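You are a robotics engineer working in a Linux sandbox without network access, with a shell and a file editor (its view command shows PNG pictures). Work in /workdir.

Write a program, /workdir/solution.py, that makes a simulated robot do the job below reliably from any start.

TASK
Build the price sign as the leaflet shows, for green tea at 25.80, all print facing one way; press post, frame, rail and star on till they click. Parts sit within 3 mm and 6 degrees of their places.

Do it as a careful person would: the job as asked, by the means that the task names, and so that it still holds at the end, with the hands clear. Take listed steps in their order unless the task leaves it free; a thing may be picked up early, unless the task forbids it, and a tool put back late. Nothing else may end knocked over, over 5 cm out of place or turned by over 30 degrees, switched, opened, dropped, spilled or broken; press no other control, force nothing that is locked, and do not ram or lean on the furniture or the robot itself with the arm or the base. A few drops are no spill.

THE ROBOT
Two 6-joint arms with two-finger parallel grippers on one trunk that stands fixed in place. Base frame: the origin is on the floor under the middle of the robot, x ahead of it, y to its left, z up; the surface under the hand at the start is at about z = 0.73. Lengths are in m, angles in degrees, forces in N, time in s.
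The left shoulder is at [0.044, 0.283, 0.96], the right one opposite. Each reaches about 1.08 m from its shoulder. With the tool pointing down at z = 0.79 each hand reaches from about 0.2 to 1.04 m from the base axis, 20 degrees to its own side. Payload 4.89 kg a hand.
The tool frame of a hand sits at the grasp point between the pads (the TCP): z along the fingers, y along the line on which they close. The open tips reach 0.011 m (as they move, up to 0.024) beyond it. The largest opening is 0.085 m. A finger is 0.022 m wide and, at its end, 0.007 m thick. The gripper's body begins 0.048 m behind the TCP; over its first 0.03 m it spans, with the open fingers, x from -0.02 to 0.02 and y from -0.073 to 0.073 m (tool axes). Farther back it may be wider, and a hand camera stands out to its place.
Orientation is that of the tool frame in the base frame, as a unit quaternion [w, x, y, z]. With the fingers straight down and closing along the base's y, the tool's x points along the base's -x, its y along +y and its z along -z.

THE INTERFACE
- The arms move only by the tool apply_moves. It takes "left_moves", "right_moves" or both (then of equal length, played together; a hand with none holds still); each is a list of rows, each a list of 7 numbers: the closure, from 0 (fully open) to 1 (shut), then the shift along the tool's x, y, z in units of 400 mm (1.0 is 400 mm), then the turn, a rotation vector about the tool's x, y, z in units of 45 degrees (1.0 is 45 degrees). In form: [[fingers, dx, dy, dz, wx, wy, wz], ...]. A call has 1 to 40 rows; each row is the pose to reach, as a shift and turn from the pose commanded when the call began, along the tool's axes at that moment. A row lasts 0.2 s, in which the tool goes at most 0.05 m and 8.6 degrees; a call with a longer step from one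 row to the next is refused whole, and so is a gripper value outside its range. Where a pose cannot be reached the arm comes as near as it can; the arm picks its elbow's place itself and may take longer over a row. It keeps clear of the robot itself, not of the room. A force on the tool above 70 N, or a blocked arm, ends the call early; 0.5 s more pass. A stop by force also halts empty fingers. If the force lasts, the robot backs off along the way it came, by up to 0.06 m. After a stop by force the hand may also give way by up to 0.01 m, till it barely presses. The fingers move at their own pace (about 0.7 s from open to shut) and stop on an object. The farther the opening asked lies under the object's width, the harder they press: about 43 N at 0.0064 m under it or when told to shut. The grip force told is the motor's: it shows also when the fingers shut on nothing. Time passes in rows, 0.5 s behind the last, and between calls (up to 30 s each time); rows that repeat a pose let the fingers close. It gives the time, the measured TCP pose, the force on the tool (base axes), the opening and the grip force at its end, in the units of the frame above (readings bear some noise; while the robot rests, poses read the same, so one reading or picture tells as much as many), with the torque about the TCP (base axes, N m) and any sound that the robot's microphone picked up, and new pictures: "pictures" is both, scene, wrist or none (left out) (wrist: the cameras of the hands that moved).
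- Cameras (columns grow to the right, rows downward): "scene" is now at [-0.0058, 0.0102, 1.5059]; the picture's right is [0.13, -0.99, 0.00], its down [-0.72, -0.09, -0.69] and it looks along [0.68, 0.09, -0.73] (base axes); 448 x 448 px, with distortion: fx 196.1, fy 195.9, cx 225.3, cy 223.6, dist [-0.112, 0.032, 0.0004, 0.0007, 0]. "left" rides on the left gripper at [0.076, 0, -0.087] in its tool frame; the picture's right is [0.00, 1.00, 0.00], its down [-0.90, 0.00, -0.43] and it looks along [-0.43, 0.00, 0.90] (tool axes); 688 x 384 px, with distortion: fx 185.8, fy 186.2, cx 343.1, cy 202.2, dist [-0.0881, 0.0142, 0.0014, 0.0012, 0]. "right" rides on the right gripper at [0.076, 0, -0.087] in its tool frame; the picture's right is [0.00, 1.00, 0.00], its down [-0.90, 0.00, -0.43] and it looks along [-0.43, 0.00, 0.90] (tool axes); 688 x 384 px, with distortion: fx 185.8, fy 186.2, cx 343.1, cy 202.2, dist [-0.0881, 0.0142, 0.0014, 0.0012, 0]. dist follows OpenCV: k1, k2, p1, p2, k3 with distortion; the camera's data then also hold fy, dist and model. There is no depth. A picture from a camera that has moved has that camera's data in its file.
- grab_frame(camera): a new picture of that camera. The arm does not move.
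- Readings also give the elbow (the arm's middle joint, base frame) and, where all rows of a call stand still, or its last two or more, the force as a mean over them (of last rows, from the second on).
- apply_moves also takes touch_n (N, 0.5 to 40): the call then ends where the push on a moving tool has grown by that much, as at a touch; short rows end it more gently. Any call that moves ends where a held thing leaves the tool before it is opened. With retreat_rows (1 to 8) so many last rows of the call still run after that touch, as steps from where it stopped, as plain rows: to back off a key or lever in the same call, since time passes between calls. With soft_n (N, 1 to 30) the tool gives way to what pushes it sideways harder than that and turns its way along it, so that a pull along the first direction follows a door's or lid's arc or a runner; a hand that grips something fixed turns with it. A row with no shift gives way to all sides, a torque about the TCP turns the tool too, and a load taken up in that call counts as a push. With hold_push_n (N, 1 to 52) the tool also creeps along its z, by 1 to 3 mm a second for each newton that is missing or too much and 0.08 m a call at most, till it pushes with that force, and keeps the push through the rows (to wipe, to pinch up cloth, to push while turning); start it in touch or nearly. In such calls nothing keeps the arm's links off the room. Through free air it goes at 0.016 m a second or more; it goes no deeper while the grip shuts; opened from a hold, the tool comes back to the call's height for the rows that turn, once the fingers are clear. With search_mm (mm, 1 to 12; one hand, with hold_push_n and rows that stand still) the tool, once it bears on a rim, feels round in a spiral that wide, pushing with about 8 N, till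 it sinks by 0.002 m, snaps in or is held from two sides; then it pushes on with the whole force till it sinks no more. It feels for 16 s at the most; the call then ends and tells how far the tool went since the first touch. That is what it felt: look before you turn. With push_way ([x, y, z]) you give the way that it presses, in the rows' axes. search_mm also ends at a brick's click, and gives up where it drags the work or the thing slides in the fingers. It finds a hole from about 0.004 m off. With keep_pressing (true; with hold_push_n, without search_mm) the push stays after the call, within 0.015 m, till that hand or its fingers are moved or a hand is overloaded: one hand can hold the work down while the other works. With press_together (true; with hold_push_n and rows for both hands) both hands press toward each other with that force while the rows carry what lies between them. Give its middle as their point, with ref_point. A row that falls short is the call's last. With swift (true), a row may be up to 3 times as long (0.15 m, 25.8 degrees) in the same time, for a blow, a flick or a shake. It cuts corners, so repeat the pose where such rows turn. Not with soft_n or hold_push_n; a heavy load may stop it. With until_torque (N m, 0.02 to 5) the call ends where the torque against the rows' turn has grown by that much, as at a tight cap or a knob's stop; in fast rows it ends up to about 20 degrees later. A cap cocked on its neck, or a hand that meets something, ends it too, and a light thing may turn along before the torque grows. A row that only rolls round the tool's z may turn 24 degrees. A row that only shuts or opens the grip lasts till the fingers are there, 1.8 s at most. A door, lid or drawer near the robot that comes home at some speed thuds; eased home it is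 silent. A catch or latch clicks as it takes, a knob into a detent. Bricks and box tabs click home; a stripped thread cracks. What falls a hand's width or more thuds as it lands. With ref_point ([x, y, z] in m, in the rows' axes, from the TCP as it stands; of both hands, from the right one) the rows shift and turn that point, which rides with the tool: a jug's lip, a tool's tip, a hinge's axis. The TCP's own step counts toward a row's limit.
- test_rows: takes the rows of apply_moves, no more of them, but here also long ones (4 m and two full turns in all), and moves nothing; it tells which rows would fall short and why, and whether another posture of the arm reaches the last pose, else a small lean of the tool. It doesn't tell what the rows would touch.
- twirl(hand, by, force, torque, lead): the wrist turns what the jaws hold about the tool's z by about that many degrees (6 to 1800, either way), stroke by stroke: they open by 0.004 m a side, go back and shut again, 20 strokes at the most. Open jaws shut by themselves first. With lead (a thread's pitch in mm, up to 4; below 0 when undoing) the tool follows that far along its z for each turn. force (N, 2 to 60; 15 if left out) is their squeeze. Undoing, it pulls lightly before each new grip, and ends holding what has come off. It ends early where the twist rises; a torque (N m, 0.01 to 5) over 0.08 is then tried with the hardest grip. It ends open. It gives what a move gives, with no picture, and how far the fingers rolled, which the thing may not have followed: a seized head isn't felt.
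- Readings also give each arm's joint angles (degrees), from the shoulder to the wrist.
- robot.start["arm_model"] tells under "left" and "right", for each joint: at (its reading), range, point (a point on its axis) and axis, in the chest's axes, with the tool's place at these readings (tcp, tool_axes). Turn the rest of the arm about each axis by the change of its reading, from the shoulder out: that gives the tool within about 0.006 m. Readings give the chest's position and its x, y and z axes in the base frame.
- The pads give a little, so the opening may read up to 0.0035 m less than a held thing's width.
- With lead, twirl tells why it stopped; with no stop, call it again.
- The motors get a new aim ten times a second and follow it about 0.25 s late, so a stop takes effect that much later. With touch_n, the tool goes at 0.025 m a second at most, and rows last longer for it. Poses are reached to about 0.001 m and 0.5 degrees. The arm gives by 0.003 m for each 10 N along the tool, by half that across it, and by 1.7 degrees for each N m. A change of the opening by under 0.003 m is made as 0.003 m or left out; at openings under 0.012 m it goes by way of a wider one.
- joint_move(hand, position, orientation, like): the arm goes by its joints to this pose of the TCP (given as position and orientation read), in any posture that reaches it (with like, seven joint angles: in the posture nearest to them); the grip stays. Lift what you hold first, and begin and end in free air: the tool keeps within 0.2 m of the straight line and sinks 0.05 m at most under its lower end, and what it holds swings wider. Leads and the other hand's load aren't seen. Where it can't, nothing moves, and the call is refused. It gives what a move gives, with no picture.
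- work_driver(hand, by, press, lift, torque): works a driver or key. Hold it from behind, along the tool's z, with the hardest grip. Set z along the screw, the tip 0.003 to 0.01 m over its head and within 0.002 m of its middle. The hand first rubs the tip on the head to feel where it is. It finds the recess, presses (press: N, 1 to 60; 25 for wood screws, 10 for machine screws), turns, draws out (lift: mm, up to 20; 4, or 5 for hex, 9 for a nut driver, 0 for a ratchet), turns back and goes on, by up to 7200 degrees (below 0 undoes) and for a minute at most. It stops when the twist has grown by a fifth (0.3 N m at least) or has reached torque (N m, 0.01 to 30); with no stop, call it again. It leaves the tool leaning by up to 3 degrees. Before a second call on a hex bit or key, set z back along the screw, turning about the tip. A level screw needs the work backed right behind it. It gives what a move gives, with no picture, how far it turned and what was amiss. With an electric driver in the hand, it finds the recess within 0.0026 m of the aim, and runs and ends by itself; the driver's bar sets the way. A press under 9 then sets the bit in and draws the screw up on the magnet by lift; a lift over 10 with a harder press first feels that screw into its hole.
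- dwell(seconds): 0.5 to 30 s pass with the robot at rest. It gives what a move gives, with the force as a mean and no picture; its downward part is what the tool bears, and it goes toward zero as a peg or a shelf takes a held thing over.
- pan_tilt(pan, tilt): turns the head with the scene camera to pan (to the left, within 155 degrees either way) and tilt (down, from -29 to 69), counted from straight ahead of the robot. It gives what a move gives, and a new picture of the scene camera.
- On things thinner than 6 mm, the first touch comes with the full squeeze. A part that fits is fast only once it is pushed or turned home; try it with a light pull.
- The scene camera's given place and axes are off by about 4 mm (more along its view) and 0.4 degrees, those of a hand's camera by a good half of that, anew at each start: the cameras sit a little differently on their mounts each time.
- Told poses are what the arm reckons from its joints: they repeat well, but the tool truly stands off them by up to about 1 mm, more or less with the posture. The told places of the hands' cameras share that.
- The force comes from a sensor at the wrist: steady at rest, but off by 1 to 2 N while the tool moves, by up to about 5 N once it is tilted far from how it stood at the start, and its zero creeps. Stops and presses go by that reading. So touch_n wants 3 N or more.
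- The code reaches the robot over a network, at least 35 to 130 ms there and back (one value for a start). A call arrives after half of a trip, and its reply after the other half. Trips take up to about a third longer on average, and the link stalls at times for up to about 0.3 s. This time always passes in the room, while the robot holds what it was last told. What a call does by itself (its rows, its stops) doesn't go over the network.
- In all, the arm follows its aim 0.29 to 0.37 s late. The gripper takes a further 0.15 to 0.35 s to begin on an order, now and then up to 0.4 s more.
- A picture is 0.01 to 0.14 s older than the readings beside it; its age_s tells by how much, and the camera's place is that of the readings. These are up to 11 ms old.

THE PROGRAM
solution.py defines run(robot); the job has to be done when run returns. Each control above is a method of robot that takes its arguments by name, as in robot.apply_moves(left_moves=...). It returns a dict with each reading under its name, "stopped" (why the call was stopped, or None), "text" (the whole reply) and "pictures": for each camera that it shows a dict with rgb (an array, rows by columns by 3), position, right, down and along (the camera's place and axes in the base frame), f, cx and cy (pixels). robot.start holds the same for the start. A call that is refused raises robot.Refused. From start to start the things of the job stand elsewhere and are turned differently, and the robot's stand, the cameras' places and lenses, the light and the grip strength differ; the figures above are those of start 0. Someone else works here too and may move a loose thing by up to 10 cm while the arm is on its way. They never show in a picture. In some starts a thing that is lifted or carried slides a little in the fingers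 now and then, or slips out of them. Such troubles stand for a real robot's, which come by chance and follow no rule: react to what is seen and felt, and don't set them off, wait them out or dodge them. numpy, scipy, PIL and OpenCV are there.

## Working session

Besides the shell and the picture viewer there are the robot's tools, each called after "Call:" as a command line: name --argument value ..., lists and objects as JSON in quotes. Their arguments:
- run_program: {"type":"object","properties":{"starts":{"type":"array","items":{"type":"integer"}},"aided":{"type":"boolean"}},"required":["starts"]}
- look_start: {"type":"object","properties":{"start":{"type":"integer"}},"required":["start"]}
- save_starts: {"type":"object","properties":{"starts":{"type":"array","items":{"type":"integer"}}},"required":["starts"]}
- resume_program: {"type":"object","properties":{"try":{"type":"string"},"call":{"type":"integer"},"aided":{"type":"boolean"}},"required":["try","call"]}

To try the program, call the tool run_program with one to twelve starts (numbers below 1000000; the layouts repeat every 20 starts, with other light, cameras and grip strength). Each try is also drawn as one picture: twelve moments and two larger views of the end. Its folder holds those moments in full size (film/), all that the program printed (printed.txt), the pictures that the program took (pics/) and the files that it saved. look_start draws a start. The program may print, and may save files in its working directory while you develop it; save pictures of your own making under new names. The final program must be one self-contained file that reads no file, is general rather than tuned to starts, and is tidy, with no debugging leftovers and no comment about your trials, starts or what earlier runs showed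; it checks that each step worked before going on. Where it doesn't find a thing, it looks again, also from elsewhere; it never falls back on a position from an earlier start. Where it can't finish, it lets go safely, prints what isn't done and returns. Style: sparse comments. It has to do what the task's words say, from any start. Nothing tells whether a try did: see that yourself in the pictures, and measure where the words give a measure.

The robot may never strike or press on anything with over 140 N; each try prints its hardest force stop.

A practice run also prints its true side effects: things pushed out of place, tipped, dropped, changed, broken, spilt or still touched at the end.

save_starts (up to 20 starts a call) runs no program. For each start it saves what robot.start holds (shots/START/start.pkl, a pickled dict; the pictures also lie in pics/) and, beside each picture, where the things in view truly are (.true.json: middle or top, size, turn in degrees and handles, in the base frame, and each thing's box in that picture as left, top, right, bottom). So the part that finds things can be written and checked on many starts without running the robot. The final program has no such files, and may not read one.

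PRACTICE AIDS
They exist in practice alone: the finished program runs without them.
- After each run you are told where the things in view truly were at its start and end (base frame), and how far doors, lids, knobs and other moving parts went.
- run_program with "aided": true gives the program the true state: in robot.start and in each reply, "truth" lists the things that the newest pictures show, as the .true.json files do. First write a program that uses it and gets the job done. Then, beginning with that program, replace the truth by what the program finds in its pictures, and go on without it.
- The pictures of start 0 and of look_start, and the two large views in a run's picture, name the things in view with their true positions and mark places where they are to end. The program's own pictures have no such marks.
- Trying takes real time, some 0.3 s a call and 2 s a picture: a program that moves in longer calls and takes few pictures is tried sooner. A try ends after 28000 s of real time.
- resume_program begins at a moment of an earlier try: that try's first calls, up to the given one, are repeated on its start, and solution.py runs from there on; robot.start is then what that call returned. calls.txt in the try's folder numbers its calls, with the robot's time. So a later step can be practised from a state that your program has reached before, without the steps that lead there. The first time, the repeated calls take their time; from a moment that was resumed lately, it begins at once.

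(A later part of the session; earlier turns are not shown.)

```bash
cd /workdir; cat src/a_geom.py src/b_parts.py
```

```text
"""Builds the price sign: post, frame, six tiles, green tea card, rail and star on the foot."""
import cv2
import numpy as np
from scipy import ndimage
from scipy.optimize import linear_sum_assignment
from scipy.spatial import ConvexHull
from scipy.spatial.transform import Rotation

MM = 0.001
HANDS = ("left", "right")
OTHER = {"left": "right", "right": "left"}
SIDE = {"left": 1.0, "right": -1.0}
TABLE = 0.73


# ---------------------------------------------------------------- poses

def pose(p=(0, 0, 0), R=None):
    T = np.eye(4)
    T[:3, 3] = p
    if R is not None:
        T[:3, :3] = R
    return T


def shift(x=0.0, y=0.0, z=0.0):
    return pose((x, y, z))


def turn(axis, degrees):
    return pose(R=Rotation.from_euler(axis, degrees, degrees=True).as_matrix())


def twist(v):
    return pose(v[:3], cv2.Rodrigues(np.array(v[3:6], float))[0])


def untwist(T):
    return np.r_[T[:3, 3], Rotation.from_matrix(T[:3, :3]).as_rotvec()]


def inv(T):
    return pose(-T[:3, :3].T @ T[:3, 3], T[:3, :3].T)


def apply(T, points):
    return np.asarray(points) @ T[:3, :3].T + T[:3, 3]


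def heading(T):
    return np.degrees(np.arctan2(T[1, 0], T[0, 0]))


def lean(T):
    return np.degrees(np.arccos(np.clip(T[2, 2], -1, 1)))


def apart(A, B):
    v = untwist(inv(A) @ B)
    return np.linalg.norm(v[:3]), np.degrees(np.linalg.norm(v[3:]))


def unit(v):
    return v / (np.linalg.norm(v, axis=-1, keepdims=True) + 1e-12)


def wrap(degrees):
    return (degrees + 180) % 360 - 180


DOWN = turn("y", 180)


# ---------------------------------------------------------------- shapes

class Boxes:
    """A set of oriented boxes."""

    def __init__(self, centres=(), halves=(), axes=None):
        self.c = np.array(centres, float).reshape(-1, 3)
        self.h = np.array(halves, float).reshape(-1, 3)
        self.R = np.tile(np.eye(3), (len(self.c), 1, 1)) if axes is None else np.array(axes).reshape(-1, 3, 3)

    @staticmethod
    def spans(rows):
        a = np.sort(np.array([r[:6] for r in rows], float).reshape(-1, 3, 2), axis=2) * MM
        return Boxes(a.mean(2), (a[:, :, 1] - a[:, :, 0]) / 2)

    @staticmethod
    def join(sets):
        sets = [Boxes()] + list(sets)
        return Boxes(*(np.concatenate([getattr(s, k) for s in sets]) for k in "chR"))

    def at(self, T):
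        return Boxes(apply(T, self.c), self.h, T[:3, :3] @ self.R)

    def pick(self, keep):
        return Boxes(self.c[keep], self.h[keep], self.R[keep])

    def grown(self, by):
        return Boxes(self.c, self.h + by, self.R)

    def distance(self, points):
        """Signed distance of each point to the nearest box."""
        if not len(self.c):
            return np.full(len(points), 9.0)
        q = np.abs((points[None] - self.c[:, None]) @ self.R) - self.h[:, None]
        return (np.linalg.norm(np.maximum(q, 0), axis=2) + np.minimum(q.max(2), 0)).min(0)

    def hits(self, eye, points):
        """Where each ray from the eye first meets a box, as a share of the way to its point."""
        if not len(self.c):
            return np.full(len(points), np.inf)
        o = (eye - self.c)[:, None] @ self.R
        d = (points - eye)[None] @ self.R
        d = 1 / np.where(np.abs(d) < 1e-12, 1e-12, d)
        a, b = (-self.h[:, None] - o) * d, (self.h[:, None] - o) * d
        near, far = np.minimum(a, b).max(2), np.maximum(a, b).min(2)
        return np.where((near <= far) & (near > 0), near, np.inf).min(0)

    def near(self, point, radius):
        return self.pick(np.linalg.norm(self.c - point, axis=1) < radius + np.linalg.norm(self.h, axis=1))

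    def skin(self, step):
        """Points on the boxes' faces, about a step apart."""
        out = []
        for c, h, R in zip(self.c, self.h, self.R):
            g = np.stack(np.meshgrid(*(np.linspace(-1, 1, int(np.ceil(2 * k / step)) + 1) for k in h)), -1)
            g = g.reshape(-1, 3)
            out.append(c + (g[np.abs(g).max(1) > 0.999] * h) @ R.T)
        return np.concatenate(out)


class Shape:
    """A part as coloured boxes (mm), with points along the edges that a camera can see."""

    def __init__(self, rows, outlines=(), step=4.0):
        self.boxes = Boxes.spans(rows)
        self.colours = np.array([r[6] for r in rows])
        found = []
        for c, h, colour in zip(self.boxes.c, self.boxes.h, self.colours):
            if colour == "unseen":
                continue
            same = self.boxes.pick(self.colours == colour)
            for k in range(3):
                t, u, v = np.roll(np.eye(3), -k, axis=0)
                for n1, n2 in ((u, v), (u, -v), (-u, v), (-u, -v)):
                    p = self._along(c + h * (n1 + n2 - t), c + h * (n1 + n2 + t), step)
                    free = np.all([same.distance(p + 1e-4 * n) > 0 for n in (n1 - n2, n2 - n1, n1 + n2)], axis=0)
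                    found += [(q, t, n1, n2, colour) for q in p[free]]
        for corners, normal, colour, flat in outlines:
            corners, normal = np.array(corners) * MM, np.array(normal, float)
            following = np.roll(corners, -1, axis=0)
            sense = np.sign(np.cross(corners, following).sum(0) @ normal)
            for a, b in zip(corners, following):
                t = unit(b - a)
                side = sense * np.cross(t, normal)
                other = unit(normal + 0.2 * side) if flat else side
                found += [(q, t, normal, other, colour) for q in self._along(a, b, step / 2)]
        self.p, self.t, self.n1, self.n2, self.tint = (np.array(x) for x in zip(*found))

    @staticmethod
    def _along(a, b, step):
        length = np.linalg.norm(b - a) / MM
        n = int(np.clip(round(length / step), 2, 32)) if length > 3.5 else 0
        return a + (b - a) * ((np.arange(n) + 0.5) / max(n, 1))[:, None]


def mirrored(rows):
    return rows + [(-r[0], -r[1], *r[2:]) for r in rows]


# ---------------------------------------------------------------- the things (mm; x along, -y to the front, z up)

PRICE = ("2", "5", ".", "8", "0", "yuan")
TILE_WIDTH = {".": 14.0, "yuan": 35.0}
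TILE_EDGES = np.cumsum([0] + [TILE_WIDTH.get(mark, 38.0) + 5.2 for mark in PRICE])
TILE_EDGES -= TILE_EDGES[-1] / 2
FACING = (-135, -45)
REDS, GREYS = {"red", "orange", "pink"}, {"black", "metal", "white", "paper"}
LOOKS = {"red": REDS, "orange": REDS, "pink": REDS, "yellow": {"yellow", "red"}, "black": GREYS, "metal": GREYS,
         "white": GREYS | {"bright"}, "paper": REDS | GREYS | {"bright", "yellow", "green", "wood"}}
RACK_SLOTS = [(-108, -28, 8, None), (-54, -28, 8, None), (0, -28, 8, "."), (54, -28, 8, None), (108, -28, 8, None),
              (-87, 28, 30, None), (-29, 28, 30, "yuan"), (29, 28, 30, None), (87, 28, 30, None)]


def mm(x=0.0, y=0.0, z=0.0):
    return shift(x * MM, y * MM, z * MM)


def tile_row(mark, x=0.0, y=0.0, z=0.0):
    half = TILE_WIDTH.get(mark, 38.0) / 2
    return x - half, x + half, y - 3, y + 3, z, z + 60, "white" if mark == "yuan" else "yellow"


def pocket(x, y, z, half_x, half_y, height):
    a, b = half_x - 3, half_y - 3
    return [(x + x0, x + x1, y + y0, y + y1, z, z + height, "unseen") for x0, x1, y0, y1 in (
        (-half_x, half_x, -half_y, -b), (-half_x, half_x, b, half_y), (-half_x, -a, -b, b), (a, half_x, -b, b))]


def star_outline(y):
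    angle = np.radians(np.arange(-60, 241, 15))
    size = np.where(np.arange(len(angle)) % 2, 0.8, 1.0)
    return np.c_[39.0 * size * np.cos(angle), np.full(len(angle), y), 40.5 + 25.3 * size * np.sin(angle)]


class Thing:
    """Something on the table: its shape, the colours to search it by and the heights it may stand at."""

    def __init__(self, shape, colours, heights=(0,), headings=(-180, 180), solid=None):
        self.shape, self.colours, self.headings = shape, colours, headings
        self.solid = Boxes.spans(solid) if solid else shape.boxes
        self.stances = [mm(z=h) for h in heights]
        self.skin = self.solid.skin(0.008)
        self.looks = set().union(*(LOOKS.get(colour, {colour}) for colour in shape.colours))
        hull = ConvexHull(self.solid.skin(1.0))
        self.facets = np.unique(hull.equations.round(5), axis=0)

    def at_rest(self, T):
        """The pose next to T in which the thing rests evenly on the table or in its rack, if there is one."""
        centre = self.skin.mean(0)
        planes = [(S[2, :3], S[2, 3]) for S in self.stances]
        planes += sorted(((-f[:3], -f[3]) for f in self.facets), key=lambda plane: -T[2, :3] @ plane[0])
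        for normal, offset in planes:
            up = T[:3, :3] @ normal
            rise = TABLE + normal @ centre + offset - apply(T, centre)[2]
            if up[2] > np.cos(np.radians(5)) and abs(rise) < 0.0045:
                pivot = pose(apply(T, centre))
                return shift(z=rise) @ pivot @ twist([0, 0, 0, *np.cross(up, (0, 0, 1))]) @ inv(pivot) @ T
        return None


def tile_rack(slots):
    """The rack with tiles in these slots."""
    rows = [(-140, 140, -45, 45, 0, 8, "wood"), (-140, 140, 10, 45, 8, 30, "wood")]
    for x, y, z, mark in RACK_SLOTS:
        rows += pocket(x, y, z, TILE_WIDTH.get(mark, 38.0) / 2 + 5, 8, 14)
    shape = Shape(rows + [tile_row(mark, x, y, z) for x, y, z, mark in slots])
    return Thing(shape, {"yellow": 0.6, "wood": 0.4} if slots else {"wood": 1.0}, headings=FACING)


def make_things():
    arrow = ([(-10, -36, 12.2), (10, -36, 12.2), (0, -53, 12.2)], (0, 0, 1), "white", True)
    frame = mirrored([(113.5, 127.8, 6.4, 21.6, 22, 87, "red"), (121.3, 127.8, 6.4, 21.6, 87, 146, "red"),
                      (113.5, 121.3, 6.4, 11.3, 87, 146, "red"), (113.5, 121.3, 16.7, 21.6, 87, 146, "red"),
                      (114.3, 117.3, -19.7, -12.3, 22, 42.3, "red")])
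    frame += [(-127.8, 127.8, -22.7, 22.7, 14, 22, "red"), (-113.5, 113.5, 6.4, 21.6, 80.6, 87, "red"),
              (-117.3, 117.3, -22.7, -19.7, 22, 42.3, "red"), (-117.3, 117.3, -12.3, -9.3, 22, 42.3, "red"),
              (-14.5, 14.5, -14.5, 14.5, -1, 14, "red")]
    frame += [(x - 1.5, x + 1.5, -19.7, -12.3, 22, 42.3, "red") for x in TILE_EDGES[1:-1]]
    star = [(-11.7, 11.7, -6.3, 6.3, 0, 15, "orange"), (-29, 29, -2.9, 2.9, 29, 52, "unseen"),
            (-17, 17, -2.9, 2.9, 15, 60, "unseen")]
    card = (-120, 120, -2, 2, 0, 56)
    sheet = [(-210, 210, 0, 1, 0, 297, "paper")]
    things = {
        "foot": Thing(Shape([(-89.8, 89.8, -59.8, 59.8, 2, 10.3, "black"), (-15.4, 15.4, -15.4, 15.4, 10.3, 33, "unseen")],
                            [arrow]), {"black": 1.0}, solid=[(-90, 90, -60, 60, 0, 12), (-15.4, 15.4, -15.4, 15.4, 12, 33)]),
        "post": Thing(Shape([(-10, 10, -10, 10, 0, 61, "metal"), (-10, 10, -10, 10, 61, 75, "red")], step=3),
                      {"red": 0.6, "metal": 0.4}),
        "frame": Thing(Shape(frame), {"red": 1.0}, (0, 10)),
        "card": Thing(Shape([(*card, "green")]), {"green": 1.0}, (8,), FACING),
        "rail": Thing(Shape([(-131.4, 131.4, -11.5, 11.5, 0, 15.7, "red"), (-8, 8, -3, 3, 15.7, 27, "red")]),
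                      {"red": 1.0}, headings=(-180, 0)),
        "star": Thing(Shape(star, [(star_outline(y), (0, np.sign(y), 0), "orange", False) for y in (-3, 3)]),
                      {"orange": 1.0}, (10,), FACING,
                      solid=star[:1] + [(-38, 38, -3, 3, 28, 53), (-20, 20, -3, 3, 15, 65)]),
        "full rack": tile_rack(RACK_SLOTS),
        "tile rack": tile_rack([]),
        "card rack": Thing(Shape([(-100, 100, -40, 40, 0, 8, "wood"), (-120, 120, -27, -23, 8, 64, "pink")] + mirrored(
            [(58, 82, y, y + 7, 8, 24, "unseen") for y in (-35, -22, 15, 28)])),
            {"pink": 0.7, "wood": 0.3}, headings=FACING),
        "star rack": Thing(Shape([(-100, 100, -35, 35, 0, 10, "wood")] + pocket(-58, 0, 10, 15, 15, 14)
                                 + pocket(35, 0, 10, 16.5, 11, 12)), {"wood": 1.0}, headings=FACING),
        "frame rest": Thing(Shape([(-110, 110, -45, 45, 0, 10, "wood")] + mirrored(
            [(70, 90, -24, 24, 10, 22, "unseen"), (70, 90, -32, -25, 10, 34, "unseen"),
             (70, 90, 25, 32, 10, 34, "unseen")])), {"wood": 1.0}, headings=FACING),
        "leaflet": Thing(Shape(sheet, step=8), {"paper": 1.0}, headings=FACING,
                         solid=[(-210, 210, 0, 20, 0, 297)]),
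    }
    things["leaflet"].stances = [mm(z=4) @ turn("x", -30)]
    things["frame"].stances += [mm(z=8) @ turn("y", a) for a in (-10, 10)]
    things["post"].stances = [mm(z=h) @ turn("y", a) @ mm(z=-37.5) for h, a in (
        (10, 90), (20, 90), (20, 72), (20, 108), (40, 90), (37.5, 0), (37.5, 180))]
    for mark in PRICE + ("3", "6", "9"):
        row = tile_row(mark)
        things[mark] = Thing(Shape([row], step=2.5), {row[6]: 1.0}, ())
    return things


THINGS = make_things()
```

```bash
cd /workdir; cat src/c_vision.py
```

```text
# ---------------------------------------------------------------- pictures

ENDLESS = 9.0


def ramp(x, low, high):
    return np.clip((x - low) / (high - low), 0, 1)


def likeness(rgb, colour):
    """How much each pixel looks like the named colour, from 0 to 1."""
    r, g, b = (rgb[..., k] + 3.0 for k in range(3))
    if colour == "red":
        return ramp(g / r, 0.68, 0.5) * ramp((g - b) / r, 0.22, 0.14)
    if colour == "orange":
        return ramp(g / r, 0.74, 0.64) * ramp((g - b) / r, 0.12, 0.2)
    if colour == "pink":
        return ramp(g / r, 0.48, 0.58) * ramp(g / r, 0.86, 0.78) * ramp((g - b) / r, 0.17, 0.11)
    if colour == "yellow":
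        return ramp(g / r, 0.66, 0.76) * ramp(g / r, 1.3, 1.15) * ramp(b / g, 0.66, 0.56)
    if colour == "wood":
        return ramp(g / r, 0.68, 0.75) * ramp(g / r, 1.0, 0.93) * ramp(b / g, 0.5, 0.6) * ramp(b / g, 0.88, 0.81)
    if colour == "green":
        return ramp(g / r, 1.36, 1.55)
    if colour == "table":
        return ramp(g / r, 1.06, 1.13) * ramp(g / r, 1.65, 1.5) * ramp(g / b, 1.05, 1.13)
    if colour == "metal":
        return ramp(g / r, 0.84, 0.91) * ramp(g / r, 1.22, 1.11) * ramp(b / g, 0.62, 0.72)
    if colour == "mirror":
        return ramp(g / r, 0.8, 0.9)
    grey = ramp(g / r, 0.8, 0.88) * ramp(g / r, 1.17, 1.09) * ramp(b / g, 0.78, 0.86)
    if colour == "black":
        return np.maximum(grey * ramp(g, 180, 135), ramp(np.maximum(r, g), 45, 32))
    return grey * ramp(g, *{"white": (35, 60), "paper": (70, 120), "bright": (135, 175)}[colour])


def table_tint(rgb):
    """Gains that give the table top its usual colour and brightness, if enough of it shows."""
    small = cv2.resize(rgb.astype(np.float32), None, fx=0.125, fy=0.125, interpolation=cv2.INTER_AREA)
    top = small[likeness(small, "table") > 0.5]
    if len(top) < 0.06 * small[..., 0].size:
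        return None
    return np.array([76.0, 95.0, 75.0]) / np.median(top, axis=0)


class View:
    """A picture with its camera's pose, and the boxes of the hands that hide parts of it."""

    def __init__(self, picture, T, hand=None, tool=None, hidden=None, gains=1.0):
        self.rgb = cv2.GaussianBlur((picture["rgb"] * gains).astype(np.float32), (0, 0), 0.6)
        self.f = np.array([picture["f"], picture["fy"]])
        self.centre = np.array([picture["cx"], picture["cy"]])
        self.dist = np.array(picture["dist"], float)
        self.T, self.hand, self.tool, self.hidden = T, hand, tool, hidden or Boxes()
        self.size = np.array(self.rgb.shape[1::-1])

    def pixels(self, points):
        """Pixels of points given in the camera's frame."""
        z = np.maximum(points[..., 2], 0.005)
        x, y = points[..., 0] / z, points[..., 1] / z
        k1, k2, p1, p2, k3 = self.dist.tolist()
        rr = np.minimum(x * x + y * y, 100)
        d = 1 + rr * (k1 + rr * (k2 + rr * k3))
        return np.stack([x * d + 2 * p1 * x * y + p2 * (rr + 2 * x * x),
                         y * d + p1 * (rr + 2 * y * y) + 2 * p2 * x * y], -1) * self.f + self.centre

    def project(self, points):
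        return self.pixels(apply(inv(self.T), points))

    def within(self, uv, margin=2):
        return np.all((uv > margin) & (uv < self.size - 1 - margin), axis=-1)

    def cover(self, boxes, blind):
        """For each pixel the height of the tallest box that it shows; the hands and the blind boxes count as endless."""
        heights = np.zeros(self.rgb.shape[:2], np.float32)
        blind = Boxes.join([self.hidden, blind])
        tops = np.r_[boxes.c[:, 2] + (np.abs(boxes.R[:, 2]) * boxes.h).sum(1), np.full(len(blind.c), ENDLESS)]
        boxes = Boxes.join([boxes, blind]).at(inv(self.T))
        for k in np.argsort(tops):
            box = boxes.pick([k])
            points = box.skin(max(0.03, box.h.max() / 3))
            points = points[points[:, 2] > 0.3 * np.linalg.norm(points[:, :2], axis=1)]
            if len(points) > 2 and box.distance(np.zeros((1, 3)))[0] > 0.005:
                cv2.fillConvexPoly(heights, cv2.convexHull(self.pixels(points).round().astype(np.int32)), float(tops[k]))
        return heights


def sample(image, uv):
    flat = np.clip(uv.reshape(-1, 2), -10, 5000).astype(np.float32)
    n = len(flat)
    flat = np.concatenate([flat, np.zeros((-n % 256 or 256, 2), np.float32)]).reshape(-1, 256, 2)
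    out = cv2.remap(image, flat, None, cv2.INTER_LINEAR, borderMode=cv2.BORDER_REPLICATE)
    return out.reshape(-1, *image.shape[2:])[:n].reshape(*uv.shape[:-1], *image.shape[2:])


class Edges:
    """A shape's edge points that one view shows, each with the picture's edges found across it."""

    def __init__(self, view, shape, C, others, reach):
        eye = inv(C)[:3, 3]
        towards = unit(eye - shape.p)
        f1, f2 = (shape.n1 * towards).sum(1), (shape.n2 * towards).sum(1)
        uv = view.pixels(apply(C, shape.p))
        i = np.flatnonzero((np.maximum(f1, f2) > 0.02) & view.within(uv, 4))
        proud = shape.p[i] + 0.0003 * (shape.n1[i] + shape.n2[i])
        blockers = Boxes.join([shape.boxes, Boxes.join([others, view.hidden]).at(inv(C) @ inv(view.T))])
        seen = blockers.hits(eye, proud) > 1
        i, proud = i[seen], proud[seen]
        along = view.pixels(apply(C, shape.p[i] + 0.001 * shape.t[i])) - uv[i]
        scale = np.linalg.norm(along, axis=1)
        along = unit(along)
        n = along[:, ::-1] * [1, -1]
        n *= np.where(((view.pixels(apply(C, proud)) - uv[i]) * n).sum(1) < 0, -1, 1)[:, None]
        self.index, self.p, self.uv, self.n, self.view = i, shape.p[i], uv[i], n, view
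        self.crosswise = np.abs(shape.t[i, np.ptp(shape.p, axis=0).argmax()]) < 0.7
        depth = np.linalg.norm(eye - self.p, axis=1)
        beyond = self.p + unit(np.cross(shape.t[i], towards[i])) * (depth * 2 / view.f[0])[:, None] * np.sign(
            (np.cross(shape.t[i], towards[i]) * (shape.n1[i] + shape.n2[i])).sum(1))[:, None]
        self.outline = (np.minimum(f1, f2)[i] < 0.02) & np.isinf(shape.boxes.hits(eye, beyond))
        self.weight = np.where(self.outline, 1.0, 0.5) * np.clip(scale / 0.35, 0.1, 1)
        self.trust = np.minimum(depth / 0.17, 1) ** 2
        if len(i):
            self._search(shape.tint[i], along, reach)

    def _search(self, tint, along, reach):
        steps = np.arange(-reach - 2.5, reach + 2.6, 0.5)
        line = self.uv[:, None] + steps[None, :, None] * self.n[:, None]
        rgb = sum(sample(self.view.rgb, line + k * along[:, None]) for k in (-1, 0, 1)) / 3
        like = np.zeros(line.shape[:2])
        for colour in set(tint):
            like[tint == colour] = likeness(rgb[tint == colour], "mirror" if colour == "metal" else colour)
        slope = np.linalg.norm(rgb[:, 5:-3] - rgb[:, 3:-5], axis=2)
        inner, outer = like[:, 1:-9], like[:, 9:-1]
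        a, b, c = slope[:, :-2], slope[:, 1:-1], slope[:, 2:]
        self.offset = steps[5:-5] + 0.25 * np.clip((a - c) / np.minimum(a - 2 * b + c, -1e-6), -1, 1)
        unlike = 1 - np.where(tint == "metal", 0.15, 0.7)[:, None] * outer
        fits = np.where(self.outline[:, None], inner * unlike, 0.5 * (inner + outer))
        self.strength = ((b >= a) & (b > c)) * ramp(b, 3, 16) * fits

    def residuals(self, C):
        return ((self.view.pixels(apply(C, self.p)) - self.uv) * self.n).sum(1)

    def match(self, now, sigma):
        """For each point the likeliest edge's offset and its weight."""
        w = self.strength * np.exp(-0.5 * ((self.offset - now[:, None]) / sigma) ** 2)
        k = w.argmax(1)
        rows = np.arange(len(k))
        return self.offset[rows, k], w[rows, k]

    def quality(self, C, ends):
        """The share of the outline that the picture bears out, if asked with its ends counted apart.
        It is nan if little of the outline shows."""
        base = self.outline * self.weight
        if base.sum() < 4:
            return np.nan
        w = self.match(self.residuals(C), 0.9)[1]
        whole = (base * w).sum() / base.sum()
        base = base * self.crosswise * ends
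        return min(whole, 1.3 * ((base * w).sum() + 2 * whole) / (base.sum() + 2))


def adjust(items, spread, others=None, reach=8.0, start=None, ends=True):
    """Fits parameters with this prior spread. Items: (view, shape, parameters -> shape's pose in the camera).
    Gives the parameters and each item's quality."""
    spread = np.array(spread, float)
    x = np.zeros(len(spread)) if start is None else start
    for sigmas in (np.geomspace(reach / 1.5, 1.5, 6), (1.5, 1.2, 1.0, 0.8, 0.7, 0.7)):
        sets = []
        for view, shape, f in items:
            rest = [s.boxes.at(v.T @ g(x)) for v, s, g in items if v is view and s is not shape]
            sets.append((Edges(view, shape, f(x), Boxes.join(rest + [others or Boxes()]), np.ceil(2 * sigmas[0])), f))
        shown = [(e, f) for e, f in sets if len(e.p)]
        if not shown:
            break
        J = np.concatenate([np.stack([(e.residuals(f(x + d)) - e.residuals(f(x))) / 1e-5
                                      for d in 1e-5 * np.eye(len(x))], 1) for e, f in shown])
        base = np.concatenate([e.trust * e.weight / max(e.weight.sum() / 40, 1) for e, _ in shown])
        for sigma in sigmas:
            now = [e.residuals(f(x)) for e, f in shown]
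            goal, w = (np.concatenate(a) for a in zip(*(e.match(r, sigma) for (e, _), r in zip(shown, now))))
            W = base * w / (1.5 * sigma) ** 2
            H = J.T @ (J * W[:, None]) + np.diag(spread ** -2.0)
            x = x + np.linalg.solve(H, J.T @ (W * (goal - np.concatenate(now))) - x / spread ** 2)
    return x, np.array([e.quality(f(x), ends) for e, f in sets])


def leeway(*spread):
    """A spread in mm and degrees as one in m and radians."""
    return np.r_[np.array(spread[:3]) * MM, np.radians(spread[3:])]


def mean(qualities):
    shown = qualities[~np.isnan(qualities)]
    return shown.mean() if len(shown) else 0.0


def fit(shape, T, views, spread, others=None, reach=8.0, ends=True):
    """Moves a shape from about T to where the views show it. The spread is in base axes."""
    pivot = pose(apply(T, shape.p.mean(0)))
    rest = inv(pivot) @ T
    x, quality = adjust([(v, shape, lambda x, C=inv(v.T) @ pivot: C @ twist(x) @ rest) for v in views],
                        spread, others, reach, ends=ends)
    return pivot @ twist(x) @ rest, quality


def spaced(points, n):
    """Picks n points that lie far apart."""
    chosen = [int(np.linalg.norm(points - points.mean(0), axis=1).argmin())]
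    gap = np.full(len(points), np.inf)
    for _ in range(min(n, len(points)) - 1):
        gap = np.minimum(gap, np.linalg.norm(points - points[chosen[-1]], axis=1))
        chosen.append(int(gap.argmax()))
    return points[chosen]


def probes(thing, stance):
    """Points that have each of a thing's colours, and points round it that have not: (colour, points, weight)."""
    out = []
    solid = thing.solid.at(stance)
    for colour, weight in thing.colours.items():
        own = thing.shape.boxes.pick(thing.shape.colours == colour) if len(thing.colours) > 1 else thing.solid
        own = own.at(stance)
        inside = Boxes(own.c, np.maximum(own.h - 0.004, 1e-4), own.R).skin(0.005)
        rest = thing.shape.boxes.pick(thing.shape.colours != colour).at(stance)
        if len(thing.colours) > 1 and len(rest.c):
            inside = inside[rest.distance(inside + [0, 0, 0.012]) > 0.004]
        around = own.grown(0.014).skin(0.008)
        column = around[:, None] + np.arange(-0.16, 0.16, 0.008)[:, None] * [0, 0, 1]
        free = (solid if len(thing.colours) == 1 else own).distance(column.reshape(-1, 3))
        around = around[(free.reshape(len(around), -1).min(1) > 0.011) & (around[:, 2] > 0)]
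        out += [(colour, spaced(inside, 30), weight), (colour, spaced(around, 30), -0.7 * weight)]
    return out


class Survey:
    """Colours in the space over a patch of the table, as several views agree on them."""

    STEP = 0.004

    def __init__(self, views, area, table, scenery):
        self.views, self.table, self.scenery = views, table, scenery
        self.x, self.y = (np.arange(a - 0.16, b + 0.16, self.STEP) for a, b in area)
        self.maps, self.levels = {}, {}

    def masks(self, colour):
        """For each view the colour's likeness, and the height under which known things may hide it."""
        if colour not in self.maps:
            solid, blind = (Boxes.join(thing.solid.at(T) for thing, T in self.scenery if (colour in thing.looks) == alike)
                            for alike in (False, True))
            self.maps[colour] = [np.dstack([likeness(v.rgb, colour), v.cover(solid, blind.grown(0.003))]).astype(np.float32)
                                 for v in self.views]
        return self.maps[colour]

    def votes(self, colour, k):
        """For each cell of a level: how many views show the colour there, and how many see it at all."""
        z = TABLE + k * self.STEP
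        points = np.stack(np.meshgrid(self.x, self.y, [z], indexing="ij"), -1)[:, :, 0]
        found = np.array([cv2.remap(m, v.project(points).astype(np.float32), None, cv2.INTER_NEAREST, borderValue=(0, ENDLESS))
                          for v, m in zip(self.views, self.masks(colour))])
        seen = found[..., 1] < z + 0.002
        return (found[..., 0] * seen).sum(0), seen.sum(0)

    def level(self, colour, k):
        if (colour, k) not in self.levels:
            shown, seen = self.votes(colour, k)
            self.levels[colour, k] = shown / (seen + 0.3)
        return self.levels[colour, k]

    def candidates(self, thing, stances, headings, count):
        """The likeliest poses of a thing, as (score, pose)."""
        pad = int(0.16 / self.STEP)
        nx, ny = len(self.x) - 2 * pad, len(self.y) - 2 * pad
        size = np.linalg.norm(thing.skin - thing.skin.mean(0), axis=1).max()
        found = []
        for stance in stances:
            groups = probes(thing, stance)
            for yaw in np.arange(*headings, 4.0 if size > 0.08 else 10.0):
                score = np.zeros((nx, ny), np.float32)
                for colour, points, weight in groups:
                    cells = np.round(apply(turn("z", yaw), points) / self.STEP).astype(int)
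                    cells = cells[np.abs(cells[:, :2]).max(1) <= pad]
                    total = np.zeros_like(score)
                    for i, j, k in cells:
                        total += self.level(colour, k)[pad + i:pad + i + nx, pad + j:pad + j + ny]
                    score += total * (weight / max(len(cells), 1))
                extent = apply(turn("z", yaw) @ stance, thing.skin)
                on_x, on_y = ((a[pad:-pad] + e.min() > low - 0.03) & (a[pad:-pad] + e.max() < high + 0.03)
                              for a, e, (low, high) in zip((self.x, self.y), extent.T, self.table))
                score[~np.outer(on_x, on_y)] = -1
                for _ in range(2):
                    i, j = np.unravel_index(score.argmax(), score.shape)
                    place = shift(self.x[pad + i], self.y[pad + j], TABLE)
                    found.append((float(score[i, j]), place @ turn("z", yaw) @ stance))
                    score[max(i - 8, 0):i + 9, max(j - 8, 0):j + 9] = -1
        return distinct(found, count)

    def blobs(self, colour, size):
        """The points of the two likeliest lumps of a colour that no known thing accounts for."""
        agreed = np.dstack([2.6 * shown - 1.6 * seen for shown, seen in (self.votes(colour, k) for k in range(64))]) - 1.2
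        cells = np.argwhere(agreed > 0)
        points = cells * self.STEP + [self.x[0], self.y[0], TABLE]
        weight = ndimage.uniform_filter(np.maximum(agreed, 0), 5)[tuple(cells.T)] / (1 + cells[:, 2] / 20)
        for _ in range(2):
            if len(points) > 10:
                near = np.linalg.norm(points - points[weight.argmax()], axis=1) < size
                yield points[near & (weight > 0.15 * weight.max())]
                points, weight = points[~near], weight[~near]

    def silhouettes(self, colour, blob):
        """For each view: what may hide a blob, each pixel's way to its colour, and pixels all over it."""
        for v, m in zip(self.views, self.masks(colour)):
            mask = cv2.morphologyEx((m[..., 0] > 0.5).astype(np.uint8), cv2.MORPH_CLOSE, np.ones((7, 7)))
            labels = cv2.connectedComponents(mask * (m[..., 1] < ENDLESS))[1]
            uv = v.project(blob)
            met = np.bincount(labels[tuple(uv[v.within(uv)].astype(int).T[::-1])], minlength=1)
            pixels = np.argwhere(np.isin(labels, 1 + np.flatnonzero(met[1:] > 0.03 * len(blob))))[:, ::-1]
            if len(pixels) > 20:
                way = ndimage.distance_transform_edt(1 - mask, return_distances=False, return_indices=True) - np.indices(mask.shape)
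                yield v, m[..., 1], np.dstack(way[::-1]), spaced(pixels, 40)

    def tumbled(self, thing, colour, count):
        """Poses in any attitude whose silhouettes match a colour in the pictures, as (score, pose)."""
        points = spaced(thing.solid.skin(0.004), 160)
        centre, found = points.mean(0), []
        points = points - centre
        spacing = np.sort(np.linalg.norm(points - points[:, None], axis=2), axis=1)[:, 1].mean()
        for blob in self.blobs(colour, 1.5 * np.linalg.norm(points, axis=1).max()):
            shots = list(self.silhouettes(colour, blob))
            R = Rotation.random(160, random_state=0).as_matrix()
            t = np.tile(blob.mean(0), (len(R), 1))
            for k in range(36 * (len(shots) > 1)):
                P = points @ R.transpose(0, 2, 1) + t[:, None]
                pull, weight, error = (sum(a) for a in zip(*(silhouette_pull(P, spacing, *shot) for shot in shots)))
                if k == 35:
                    found += [(1 - e / len(shots) / 0.004, pose(p - r @ centre, r)) for e, p, r in zip(error, t, R)]
                keep = np.argsort(error)[:160 if k < 14 else 50]
                R, t = rigid_fit(points, (P + pull / (weight[..., None] + 0.02))[keep], weight[keep] + 0.02)
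                t[:, 2] = np.maximum(t[:, 2], TABLE - (R[:, 2] @ points.T).min(1))
        return distinct(found, count)


def silhouette_pull(P, spacing, view, cover, way, pixels):
    """For each set of model points in P: the shifts that would bring them into one view's silhouette and spread
    them over it, the weights of these shifts, and the misfit."""
    uv = view.project(P).astype(np.float32)
    column, row = np.moveaxis(np.clip(uv.round(), 0, view.size - 1).astype(int), -1, 0)
    scale = np.linalg.norm(P - view.T[:3, 3], axis=2) / view.f[0]
    miss = way[row, column] * (view.within(uv) & (cover[row, column] < P[..., 2] + 0.002))[..., None] * scale[..., None]
    size = np.linalg.norm(miss, axis=2)
    pull, weight = miss * (1 / (1 + size / 0.02))[..., None], (size > 0) / (1 + size / 0.02)
    pixels, sets = pixels.astype(np.float32), np.arange(len(P))[:, None]
    nearest = ((uv * uv).sum(2)[:, None] - 2 * pixels @ uv.transpose(0, 2, 1)).argmin(2)
    gap = (pixels - uv[sets, nearest]) * scale[sets, nearest, None]
    bare = np.maximum(np.linalg.norm(gap, axis=2) - 0.5 * spacing, 0)
    share = 3 * (bare > 0) / (1 + bare / 0.02)
    np.add.at(pull, (sets, nearest), unit(gap) * (bare * share)[..., None])
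    np.add.at(weight, (sets, nearest), share)
    return pull @ view.T[:3, :2].T, weight, np.minimum(size, 0.02).mean(1) + np.minimum(bare, 0.02).mean(1)


def rigid_fit(points, goals, weight):
    """For each set of goals the turn and shift that take the points nearest to them."""
    weight = (weight / weight.sum(1, keepdims=True))[..., None]
    a, b = (weight * points).sum(1), (weight * goals).sum(1)
    u, _, vt = np.linalg.svd((goals - b[:, None]).transpose(0, 2, 1) @ (weight * (points - a[:, None])))
    u[:, :, 2] *= np.linalg.det(u @ vt)[:, None]
    return u @ vt, b - (u @ vt @ a[..., None])[..., 0]


def distinct(found, count):
    """The best of these (score, pose) pairs whose poses differ."""
    best = []
    for score, T in sorted(found, key=lambda f: -f[0]):
        if len(best) < count and all(d > 0.02 or a > 17 for d, a in (apart(T, B) for _, B in best)):
            best.append((score, T))
    return best
```

```bash
cd /workdir; cat src/d_arm.py src/e_rig.py
```

```text
# ---------------------------------------------------------------- arms and hands

OPEN = 0.085
MOUNT = mm(76, 0, -87) @ turn("y", -25.5) @ turn("z", 90)


def tip(width):
    """How far the finger tips reach beyond the TCP."""
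    return min(np.sqrt(0.0571 ** 2 - (width / 2 - 0.005) ** 2) - 0.032, 0.0243)


def hand_boxes(width, camera=True):
    w, t = width / 2 / MM, tip(width) / MM
    finger = [(-11, 11, w, w + 7.5, t - 38, t), (-11, 11, w + 1, w + 12.5, t - 45, t - 6),
              (-14, 14, w + 1, min(w + 31, 73), t - 57, t - 42), (-19, 19, w - 1, min(w + 45, 73), -48, t - 55)]
    rows = finger + [(r[0], r[1], -r[2], -r[3], r[4], r[5]) for r in finger]
    side = 66 + w / 6
    rows += [(-20, 20, -side, side, -98, -48), (-38, 38, -40, 40, -200, -98), (-58, -34, -18, 18, -126, -83)]
    if camera:
        rows += [(62, 99, -20, 20, -120, -84), (30, 66, -6, 6, -130, -105)]
    return Boxes.spans(rows)


class Arm:
    """Closed-form kinematics, elbow up. A posture: base, shoulder, elbow, wrist pitch, wrist yaw, roll (radians)."""

    def __init__(self, model, chest, side):
        p = np.array(model["point"]) + chest
        self.side, self.base = side, p[0]
        across = unit(np.array(model["axis"][1]))
        self.upper, self.fore = (np.linalg.norm(np.cross(p[b] - p[a], across)) for a, b in ((1, 3), (3, 4)))
        self.offset = abs((p[5] - p[0]) @ across)
        self.wrist = abs((p[6] - p[5]) @ model["axis"][5])
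        self.hand = abs((np.array(model["tcp"]) + chest - p[5]) @ model["axis"][6])

    def _plane(self, turned):
        c, s = np.cos(turned), np.sin(turned)
        return np.array([c, -self.side * s, 0]), np.array([-s, -self.side * c, 0])

    def solve(self, T, bend=14.0):
        """The posture for a tool pose, or None if it is out of easy reach."""
        x, z = T[:3, 0], T[:3, 2]
        w = T[:3, 3] - self.hand * z - self.base
        radius = np.hypot(w[0], w[1])
        if radius < 0.25:
            return None
        turned = np.arctan2(-self.side * w[1], w[0]) - np.arcsin(self.offset / radius)
        ahead, inward = self._plane(turned)
        yaw = np.arccos(np.clip(z @ inward, -1, 1))
        pitch = np.arctan2(z @ ahead, -z[2])
        u, h = w @ ahead - self.wrist * np.cos(pitch), w[2] - self.wrist * np.sin(pitch)
        c = (u * u + h * h - self.upper ** 2 - self.fore ** 2) / (2 * self.upper * self.fore)
        if not np.cos(np.radians(150)) < c < np.cos(np.radians(bend)):
            return None
        elbow = np.arccos(c)
        shoulder = np.arctan2(u, h) - np.arctan2(self.fore * np.sin(elbow), self.upper + self.fore * c)
        back = -np.cos(pitch) * ahead - [0, 0, np.sin(pitch)]
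        roll = self.side * np.arctan2(np.cross(x, back) @ z, x @ back)
        degrees = np.degrees([turned, yaw - np.pi / 2, shoulder + elbow + pitch, roll])
        slack = 14.0 - bend
        if np.any(np.abs(degrees - [0, 0, 115, 0]) > np.array([100, 72, 100, 168]) + min(slack, 6)):
            return None
        return np.array([turned, shoulder, elbow, pitch, yaw, roll])

    def attitude(self, q):
        ahead, inward = self._plane(q[0])
        back = -np.cos(q[3]) * ahead - [0, 0, np.sin(q[3])]
        z = np.cos(q[4]) * inward + np.sin(q[4]) * (np.sin(q[3]) * ahead - [0, 0, np.cos(q[3])])
        x = np.cos(q[5]) * back + self.side * np.sin(q[5]) * np.cross(back, z)
        return np.c_[x, np.cross(z, x), z]

    def links(self, q):
        """Balls that cover the arm up to the hand: centres and radii."""
        ahead, inward = self._plane(q[0])
        along = lambda a: np.sin(a) * ahead + [0, 0, np.cos(a)]
        elbow = self.base + self.upper * along(q[1])
        first = elbow + self.fore * along(q[1] + q[2])
        second = first + self.offset * inward
        forward, z = along(np.pi / 2 - q[3]), self.attitude(q)[:, 2]
        third = second + self.wrist * forward
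        runs = [(self.base + 0.138 * inward, elbow + 0.138 * inward, 8, 0.07), (elbow, first, 9, 0.055),
                (first - 0.01 * inward, second, 4, 0.048), (second - 0.02 * forward, third, 4, 0.048),
                (third - 0.02 * z, third + 0.08 * z, 4, 0.048)]
        return (np.concatenate([np.linspace(a, b, n) for a, b, n, _ in runs]),
                np.concatenate([np.full(n, r) for _, _, n, r in runs]))


# ---------------------------------------------------------------- moving and looking

class Trouble(Exception):
    """A step did not work; it may be tried again."""


class Dropped(Trouble):
    """What a hand held has left it."""


class SignMoved(Trouble):
    """The sign does not stand where it stood."""


def aimed(target, distance, yaw, pitch):
    """The tool pose whose camera looks at a point: toward this heading, raised by pitch from straight down."""
    T = turn("z", yaw) @ turn("y", 25.5 - pitch) @ DOWN
    return pose(np.array(target) - apply(T @ MOUNT, (0, 0, distance)), T[:3, :3])


def raised(T, by):
    return shift(z=by) @ T


def between(A, B, step, angle):
    """Poses on the straight way from A to B, ending with B."""
    v = untwist(inv(A) @ B)
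    n = int(max(np.linalg.norm(v[:3]) / step, np.degrees(np.linalg.norm(v[3:])) / angle)) + 1
    return [A @ twist(v * (k + 1) / n) for k in range(n)]


class Rig:
    """The two arms with their cameras, and what is known of the things round them."""

    def __init__(self, robot):
        self.robot = robot
        start = robot.start
        chest = np.array(start["chest position"])
        self.arms = {h: Arm(start["arm_model"][h], chest, SIDE[h]) for h in HANDS}
        self.tool, self.width, self.force, self.heard = {}, {}, {}, []
        self.read(start)
        self.closure = {h: float(np.clip(1 - self.width[h] / OPEN, 0, 1)) for h in HANDS}
        self.mount = {h: MOUNT for h in HANDS}
        self.bias = {h: [] for h in HANDS}
        self.tints = {}
        self.held = {h: None for h in HANDS}
        self.poses, self.home, self.slots, self.built = {}, {}, {}, []
        self.room = Boxes([(0.6, 0, TABLE - 0.05)], [(0.5, 0.7, 0.05)])

    def read(self, reply):
        for h in HANDS:
            if h + "_position" in reply:
                w, x, y, z = reply[h + "_orientation"]
                self.tool[h] = pose(reply[h + "_position"], Rotation.from_quat([x, y, z, w]).as_matrix())
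                self.width[h] = reply[h + "_width"]
                self.force[h] = np.array(reply[h + "_contact_force"])
        self.heard.append(str(reply.get("heard") or ""))
        self.reply = reply

    # ---- what is where

    def hand_at(self, hand):
        return hand_boxes(self.width[hand]).at(self.tool[hand])

    def holder(self, name):
        return next((hand for hand, load in self.held.items() if load and load[0] == name), None)

    def carried(self, hand):
        name, grip = self.held[hand]
        return self.tool[hand] @ inv(grip)

    def standing(self, skip=(), exact=False):
        """The boxes of all things that no hand holds."""
        skip = set(skip) | {held[0] for held in self.held.values() if held}
        return Boxes.join((THINGS[n].shape.boxes if exact else THINGS[n].solid).at(T)
                          for n, T in self.poses.items() if n not in skip)

    def posture(self, hand):
        return self.arms[hand].solve(self.tool[hand], bend=0.0)

    def gauge(self, hand, width=None, skip=(), beside=None, loaded=True):
        """A function that gives the clearance (m) of the hand, its load and its arm at a tool pose.
        The other hand counts only if its pose is given as beside."""
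        load = loaded and self.held[hand]
        skip = tuple(skip) + ((load[0],) if load else ())
        points = hand_boxes(self.width[hand] if width is None else width).skin(0.009)
        if load:
            points = np.concatenate([points, apply(inv(load[1]), THINGS[load[0]].skin)])
        solids, balls = [self.room, self.standing(skip)], None
        if beside is not None:
            other = OTHER[hand]
            solids.append(hand_boxes(self.width[other]).at(beside))
            if self.held[other] and self.held[other][0] not in skip:
                solids.append(THINGS[self.held[other][0]].solid.at(beside @ inv(self.held[other][1])))
            q = self.arms[other].solve(beside, bend=0.0)
            balls = None if q is None else self.arms[other].links(q)
        solids = Boxes.join(solids)

        def clearance(T, bend=14.0):
            q = self.arms[hand].solve(T, bend)
            if q is None:
                return -1.0
            centres, radii = self.arms[hand].links(q)
            p = apply(T, points)
            gap = min(solids.near(T[:3, 3], 0.27).distance(p).min(), (solids.distance(centres) - radii).min())
            if balls:
                mine, size = np.concatenate([centres, p[::7]]), np.r_[radii, np.zeros(len(p[::7]))]
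                gap = min(gap, (np.linalg.norm(mine[:, None] - balls[0], axis=2) - size[:, None] - balls[1]).min() - 0.01)
            return gap

        return clearance

    # ---- moving

    def follow(self, hand, path, **options):
        """Runs the tool through these poses. Returns why it stopped, if it did."""
        while path:
            rows, base = [], inv(self.tool[hand])
            for T in path[:40]:
                v = untwist(base @ T)
                if np.linalg.norm(v[3:]) > 2.6:
                    break
                rows.append([self.closure[hand]] + (v / np.repeat([0.4, np.pi / 4], 3)).tolist())
            path = path[len(rows):]
            self.read(self.robot.apply_moves(**{hand + "_moves": rows}, **options))
            stopped = self.reply["stopped"]
            if stopped and self.held[hand] and not options:
                self.read(self.robot.dwell(seconds=1.0))
            self.check_hold()
            if stopped:
                return stopped
        return None

    def check_hold(self):
        for hand, load in self.held.items():
            if load and self.width[hand] < 0.0015:
                self.poses[load[0]] = self.carried(hand)
                self.held[hand] = None
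                raise Dropped(f"the {load[0]} has left the {hand} hand")

    def line(self, hand, T, step=0.03, **options):
        return self.follow(hand, between(self.tool[hand], T, step, 6.0), **options)

    def settle(self, hand, T):
        """Takes out what is left between the tool and T."""
        for _ in range(3):
            distance, angle = apart(self.tool[hand], T)
            if distance < 0.0003 and angle < 0.15:
                break
            self.line(hand, T)

    def fingers(self, hand, width):
        closure = float(np.clip(1 - width / OPEN, 0, 1))
        if closure != self.closure[hand]:
            self.closure[hand] = closure
            self.follow(hand, [self.tool[hand]])

    def route(self, hand, goal, margin=0.02):
        """A clear way to the goal: straight if it can be, else up, across and down."""
        arm, start = self.arms[hand], self.tool[hand]
        q0, q1 = self.posture(hand), arm.solve(goal)
        if q1 is None:
            return None
        clearance = self.gauge(hand, beside=self.tool[OTHER[hand]])
        step = 0.03 if self.held[hand] else 0.042
        first, last = (min(clearance(T, 2.0) - 0.002, 0.008) for T in (start, goal))
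        if last < 0:
            return None

        def lifted(T, z, inward):
            T = raised(T, max(z - T[2, 3], 0))
            for _ in range(30):
                if arm.solve(T) is not None and inward <= 0:
                    break
                T[:2, 3] += 0.01 * unit(np.array([0.45, 0.3 * arm.side]) - T[:2, 3])
                inward -= 0.01
            return T

        def across(A, B):
            if q0 is None:
                return between(A, B, step, 7.0)
            qa, qb = arm.solve(A, 2.0), arm.solve(B, 2.0)
            if qa is None or qb is None:
                return [B]
            swept = np.abs(qb - qa)[[0, 3, 4, 5]]
            n = int(max(np.linalg.norm(B[:3, 3] - A[:3, 3]) / step, np.degrees(np.linalg.norm(swept)) / 6.5)) + 1
            while True:
                path = [A] + [pose(A[:3, 3] + (B - A)[:3, 3] * s, arm.attitude(qa + (qb - qa) * s))
                              for s in np.arange(1, n + 1) / n]
                if max(apart(a, b)[1] for a, b in zip(path, path[1:])) < 7.8:
                    return path[1:]
                n += 2

        def passes(path, need):
            dense = [T for a, b in zip(path, path[1:]) for T in between(a, b, 0.022, 10)]
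            return all(clearance(T, 2.0) > need(T) for T in dense[::3] + dense[1::3] + dense[2::3])

        def need(T):
            away = [np.linalg.norm(T[:3, 3] - E[:3, 3]) + np.radians(apart(T, E)[1]) * 0.1 for E in (start, goal)]
            return min(margin, first + 0.15 * away[0], last + 0.15 * away[1])

        path = across(start, goal)
        if passes([start] + path, need):
            return path
        for inward in (0.0, 0.1):
            for z in np.arange(min(start[2, 3], goal[2, 3]) + 0.03, 1.25, 0.03):
                A, B = lifted(start, z, inward), lifted(goal, z, inward)
                up, down = between(start, A, step, 7.0), between(B, goal, step, 7.0)
                path = across(A, B)
                if (passes([A] + path, need) and passes([start] + up, lambda T: first)
                        and passes([B] + down, lambda T: last)):
                    return up * int(apart(start, A)[0] > 0.002) + path + down * int(apart(B, goal)[0] > 0.002)
        return None

    def travel(self, hand, goal):
        if np.all(np.array(apart(self.tool[hand], goal)) < (0.001, 0.5)):
            return
        path = self.route(hand, goal)
        other = OTHER[hand]
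        if path is None and not self.held[other]:
            self.park(other)
            path = self.route(hand, goal)
        if path is None:
            raise Trouble(f"no clear way for the {hand} hand")
        stopped = self.follow(hand, path)
        if stopped or apart(self.tool[hand], goal)[0] > 0.01:
            raise Trouble(f"the {hand} hand did not get there: {stopped}")

    def park(self, hand):
        goal = shift(0.4, 0.4 * SIDE[hand], 1.08) @ DOWN
        if apart(self.tool[hand], goal)[0] > 0.02:
            self.follow(hand, self.route(hand, goal) or [])

    # ---- looking

    def look(self, camera):
        picture = self.robot.grab_frame(camera=camera)["pictures"][camera]
        return self.view(camera, picture)

    def view(self, camera, picture):
        u, _, vt = np.linalg.svd(np.array([picture["right"], picture["down"], picture["along"]]).T)
        T, tool = pose(picture["position"], u @ vt), None
        if camera in HANDS:
            tool = T @ inv(MOUNT)
            self.bias[camera].append(self.tool[camera][:3, 3] - tool[:3, 3])
            tool[:3, 3] += np.median(self.bias[camera], axis=0)
            T = tool @ self.mount[camera]
        tints = self.tints.setdefault(camera, [])
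        tint = table_tint(picture["rgb"])
        if tint is not None:
            tints.append(tint)
        hidden = Boxes.join(self.hand_at(h) for h in HANDS)
        return View(picture, T, camera, tool, hidden, np.median(tints, axis=0) if tints else 1.0)

    def vantage(self, hand, target, distance, yaws, pitch, beside=None):
        """The clear tool pose that looks at the target from the first of these headings that has one."""
        clearance = self.gauge(hand, OPEN, beside=beside)
        for extra in (0.0, 0.03, 0.06, 0.1):
            for yaw in yaws:
                T = aimed(target, distance + extra, yaw, pitch)
                if clearance(T) > 0.015:
                    return T
        return None
```

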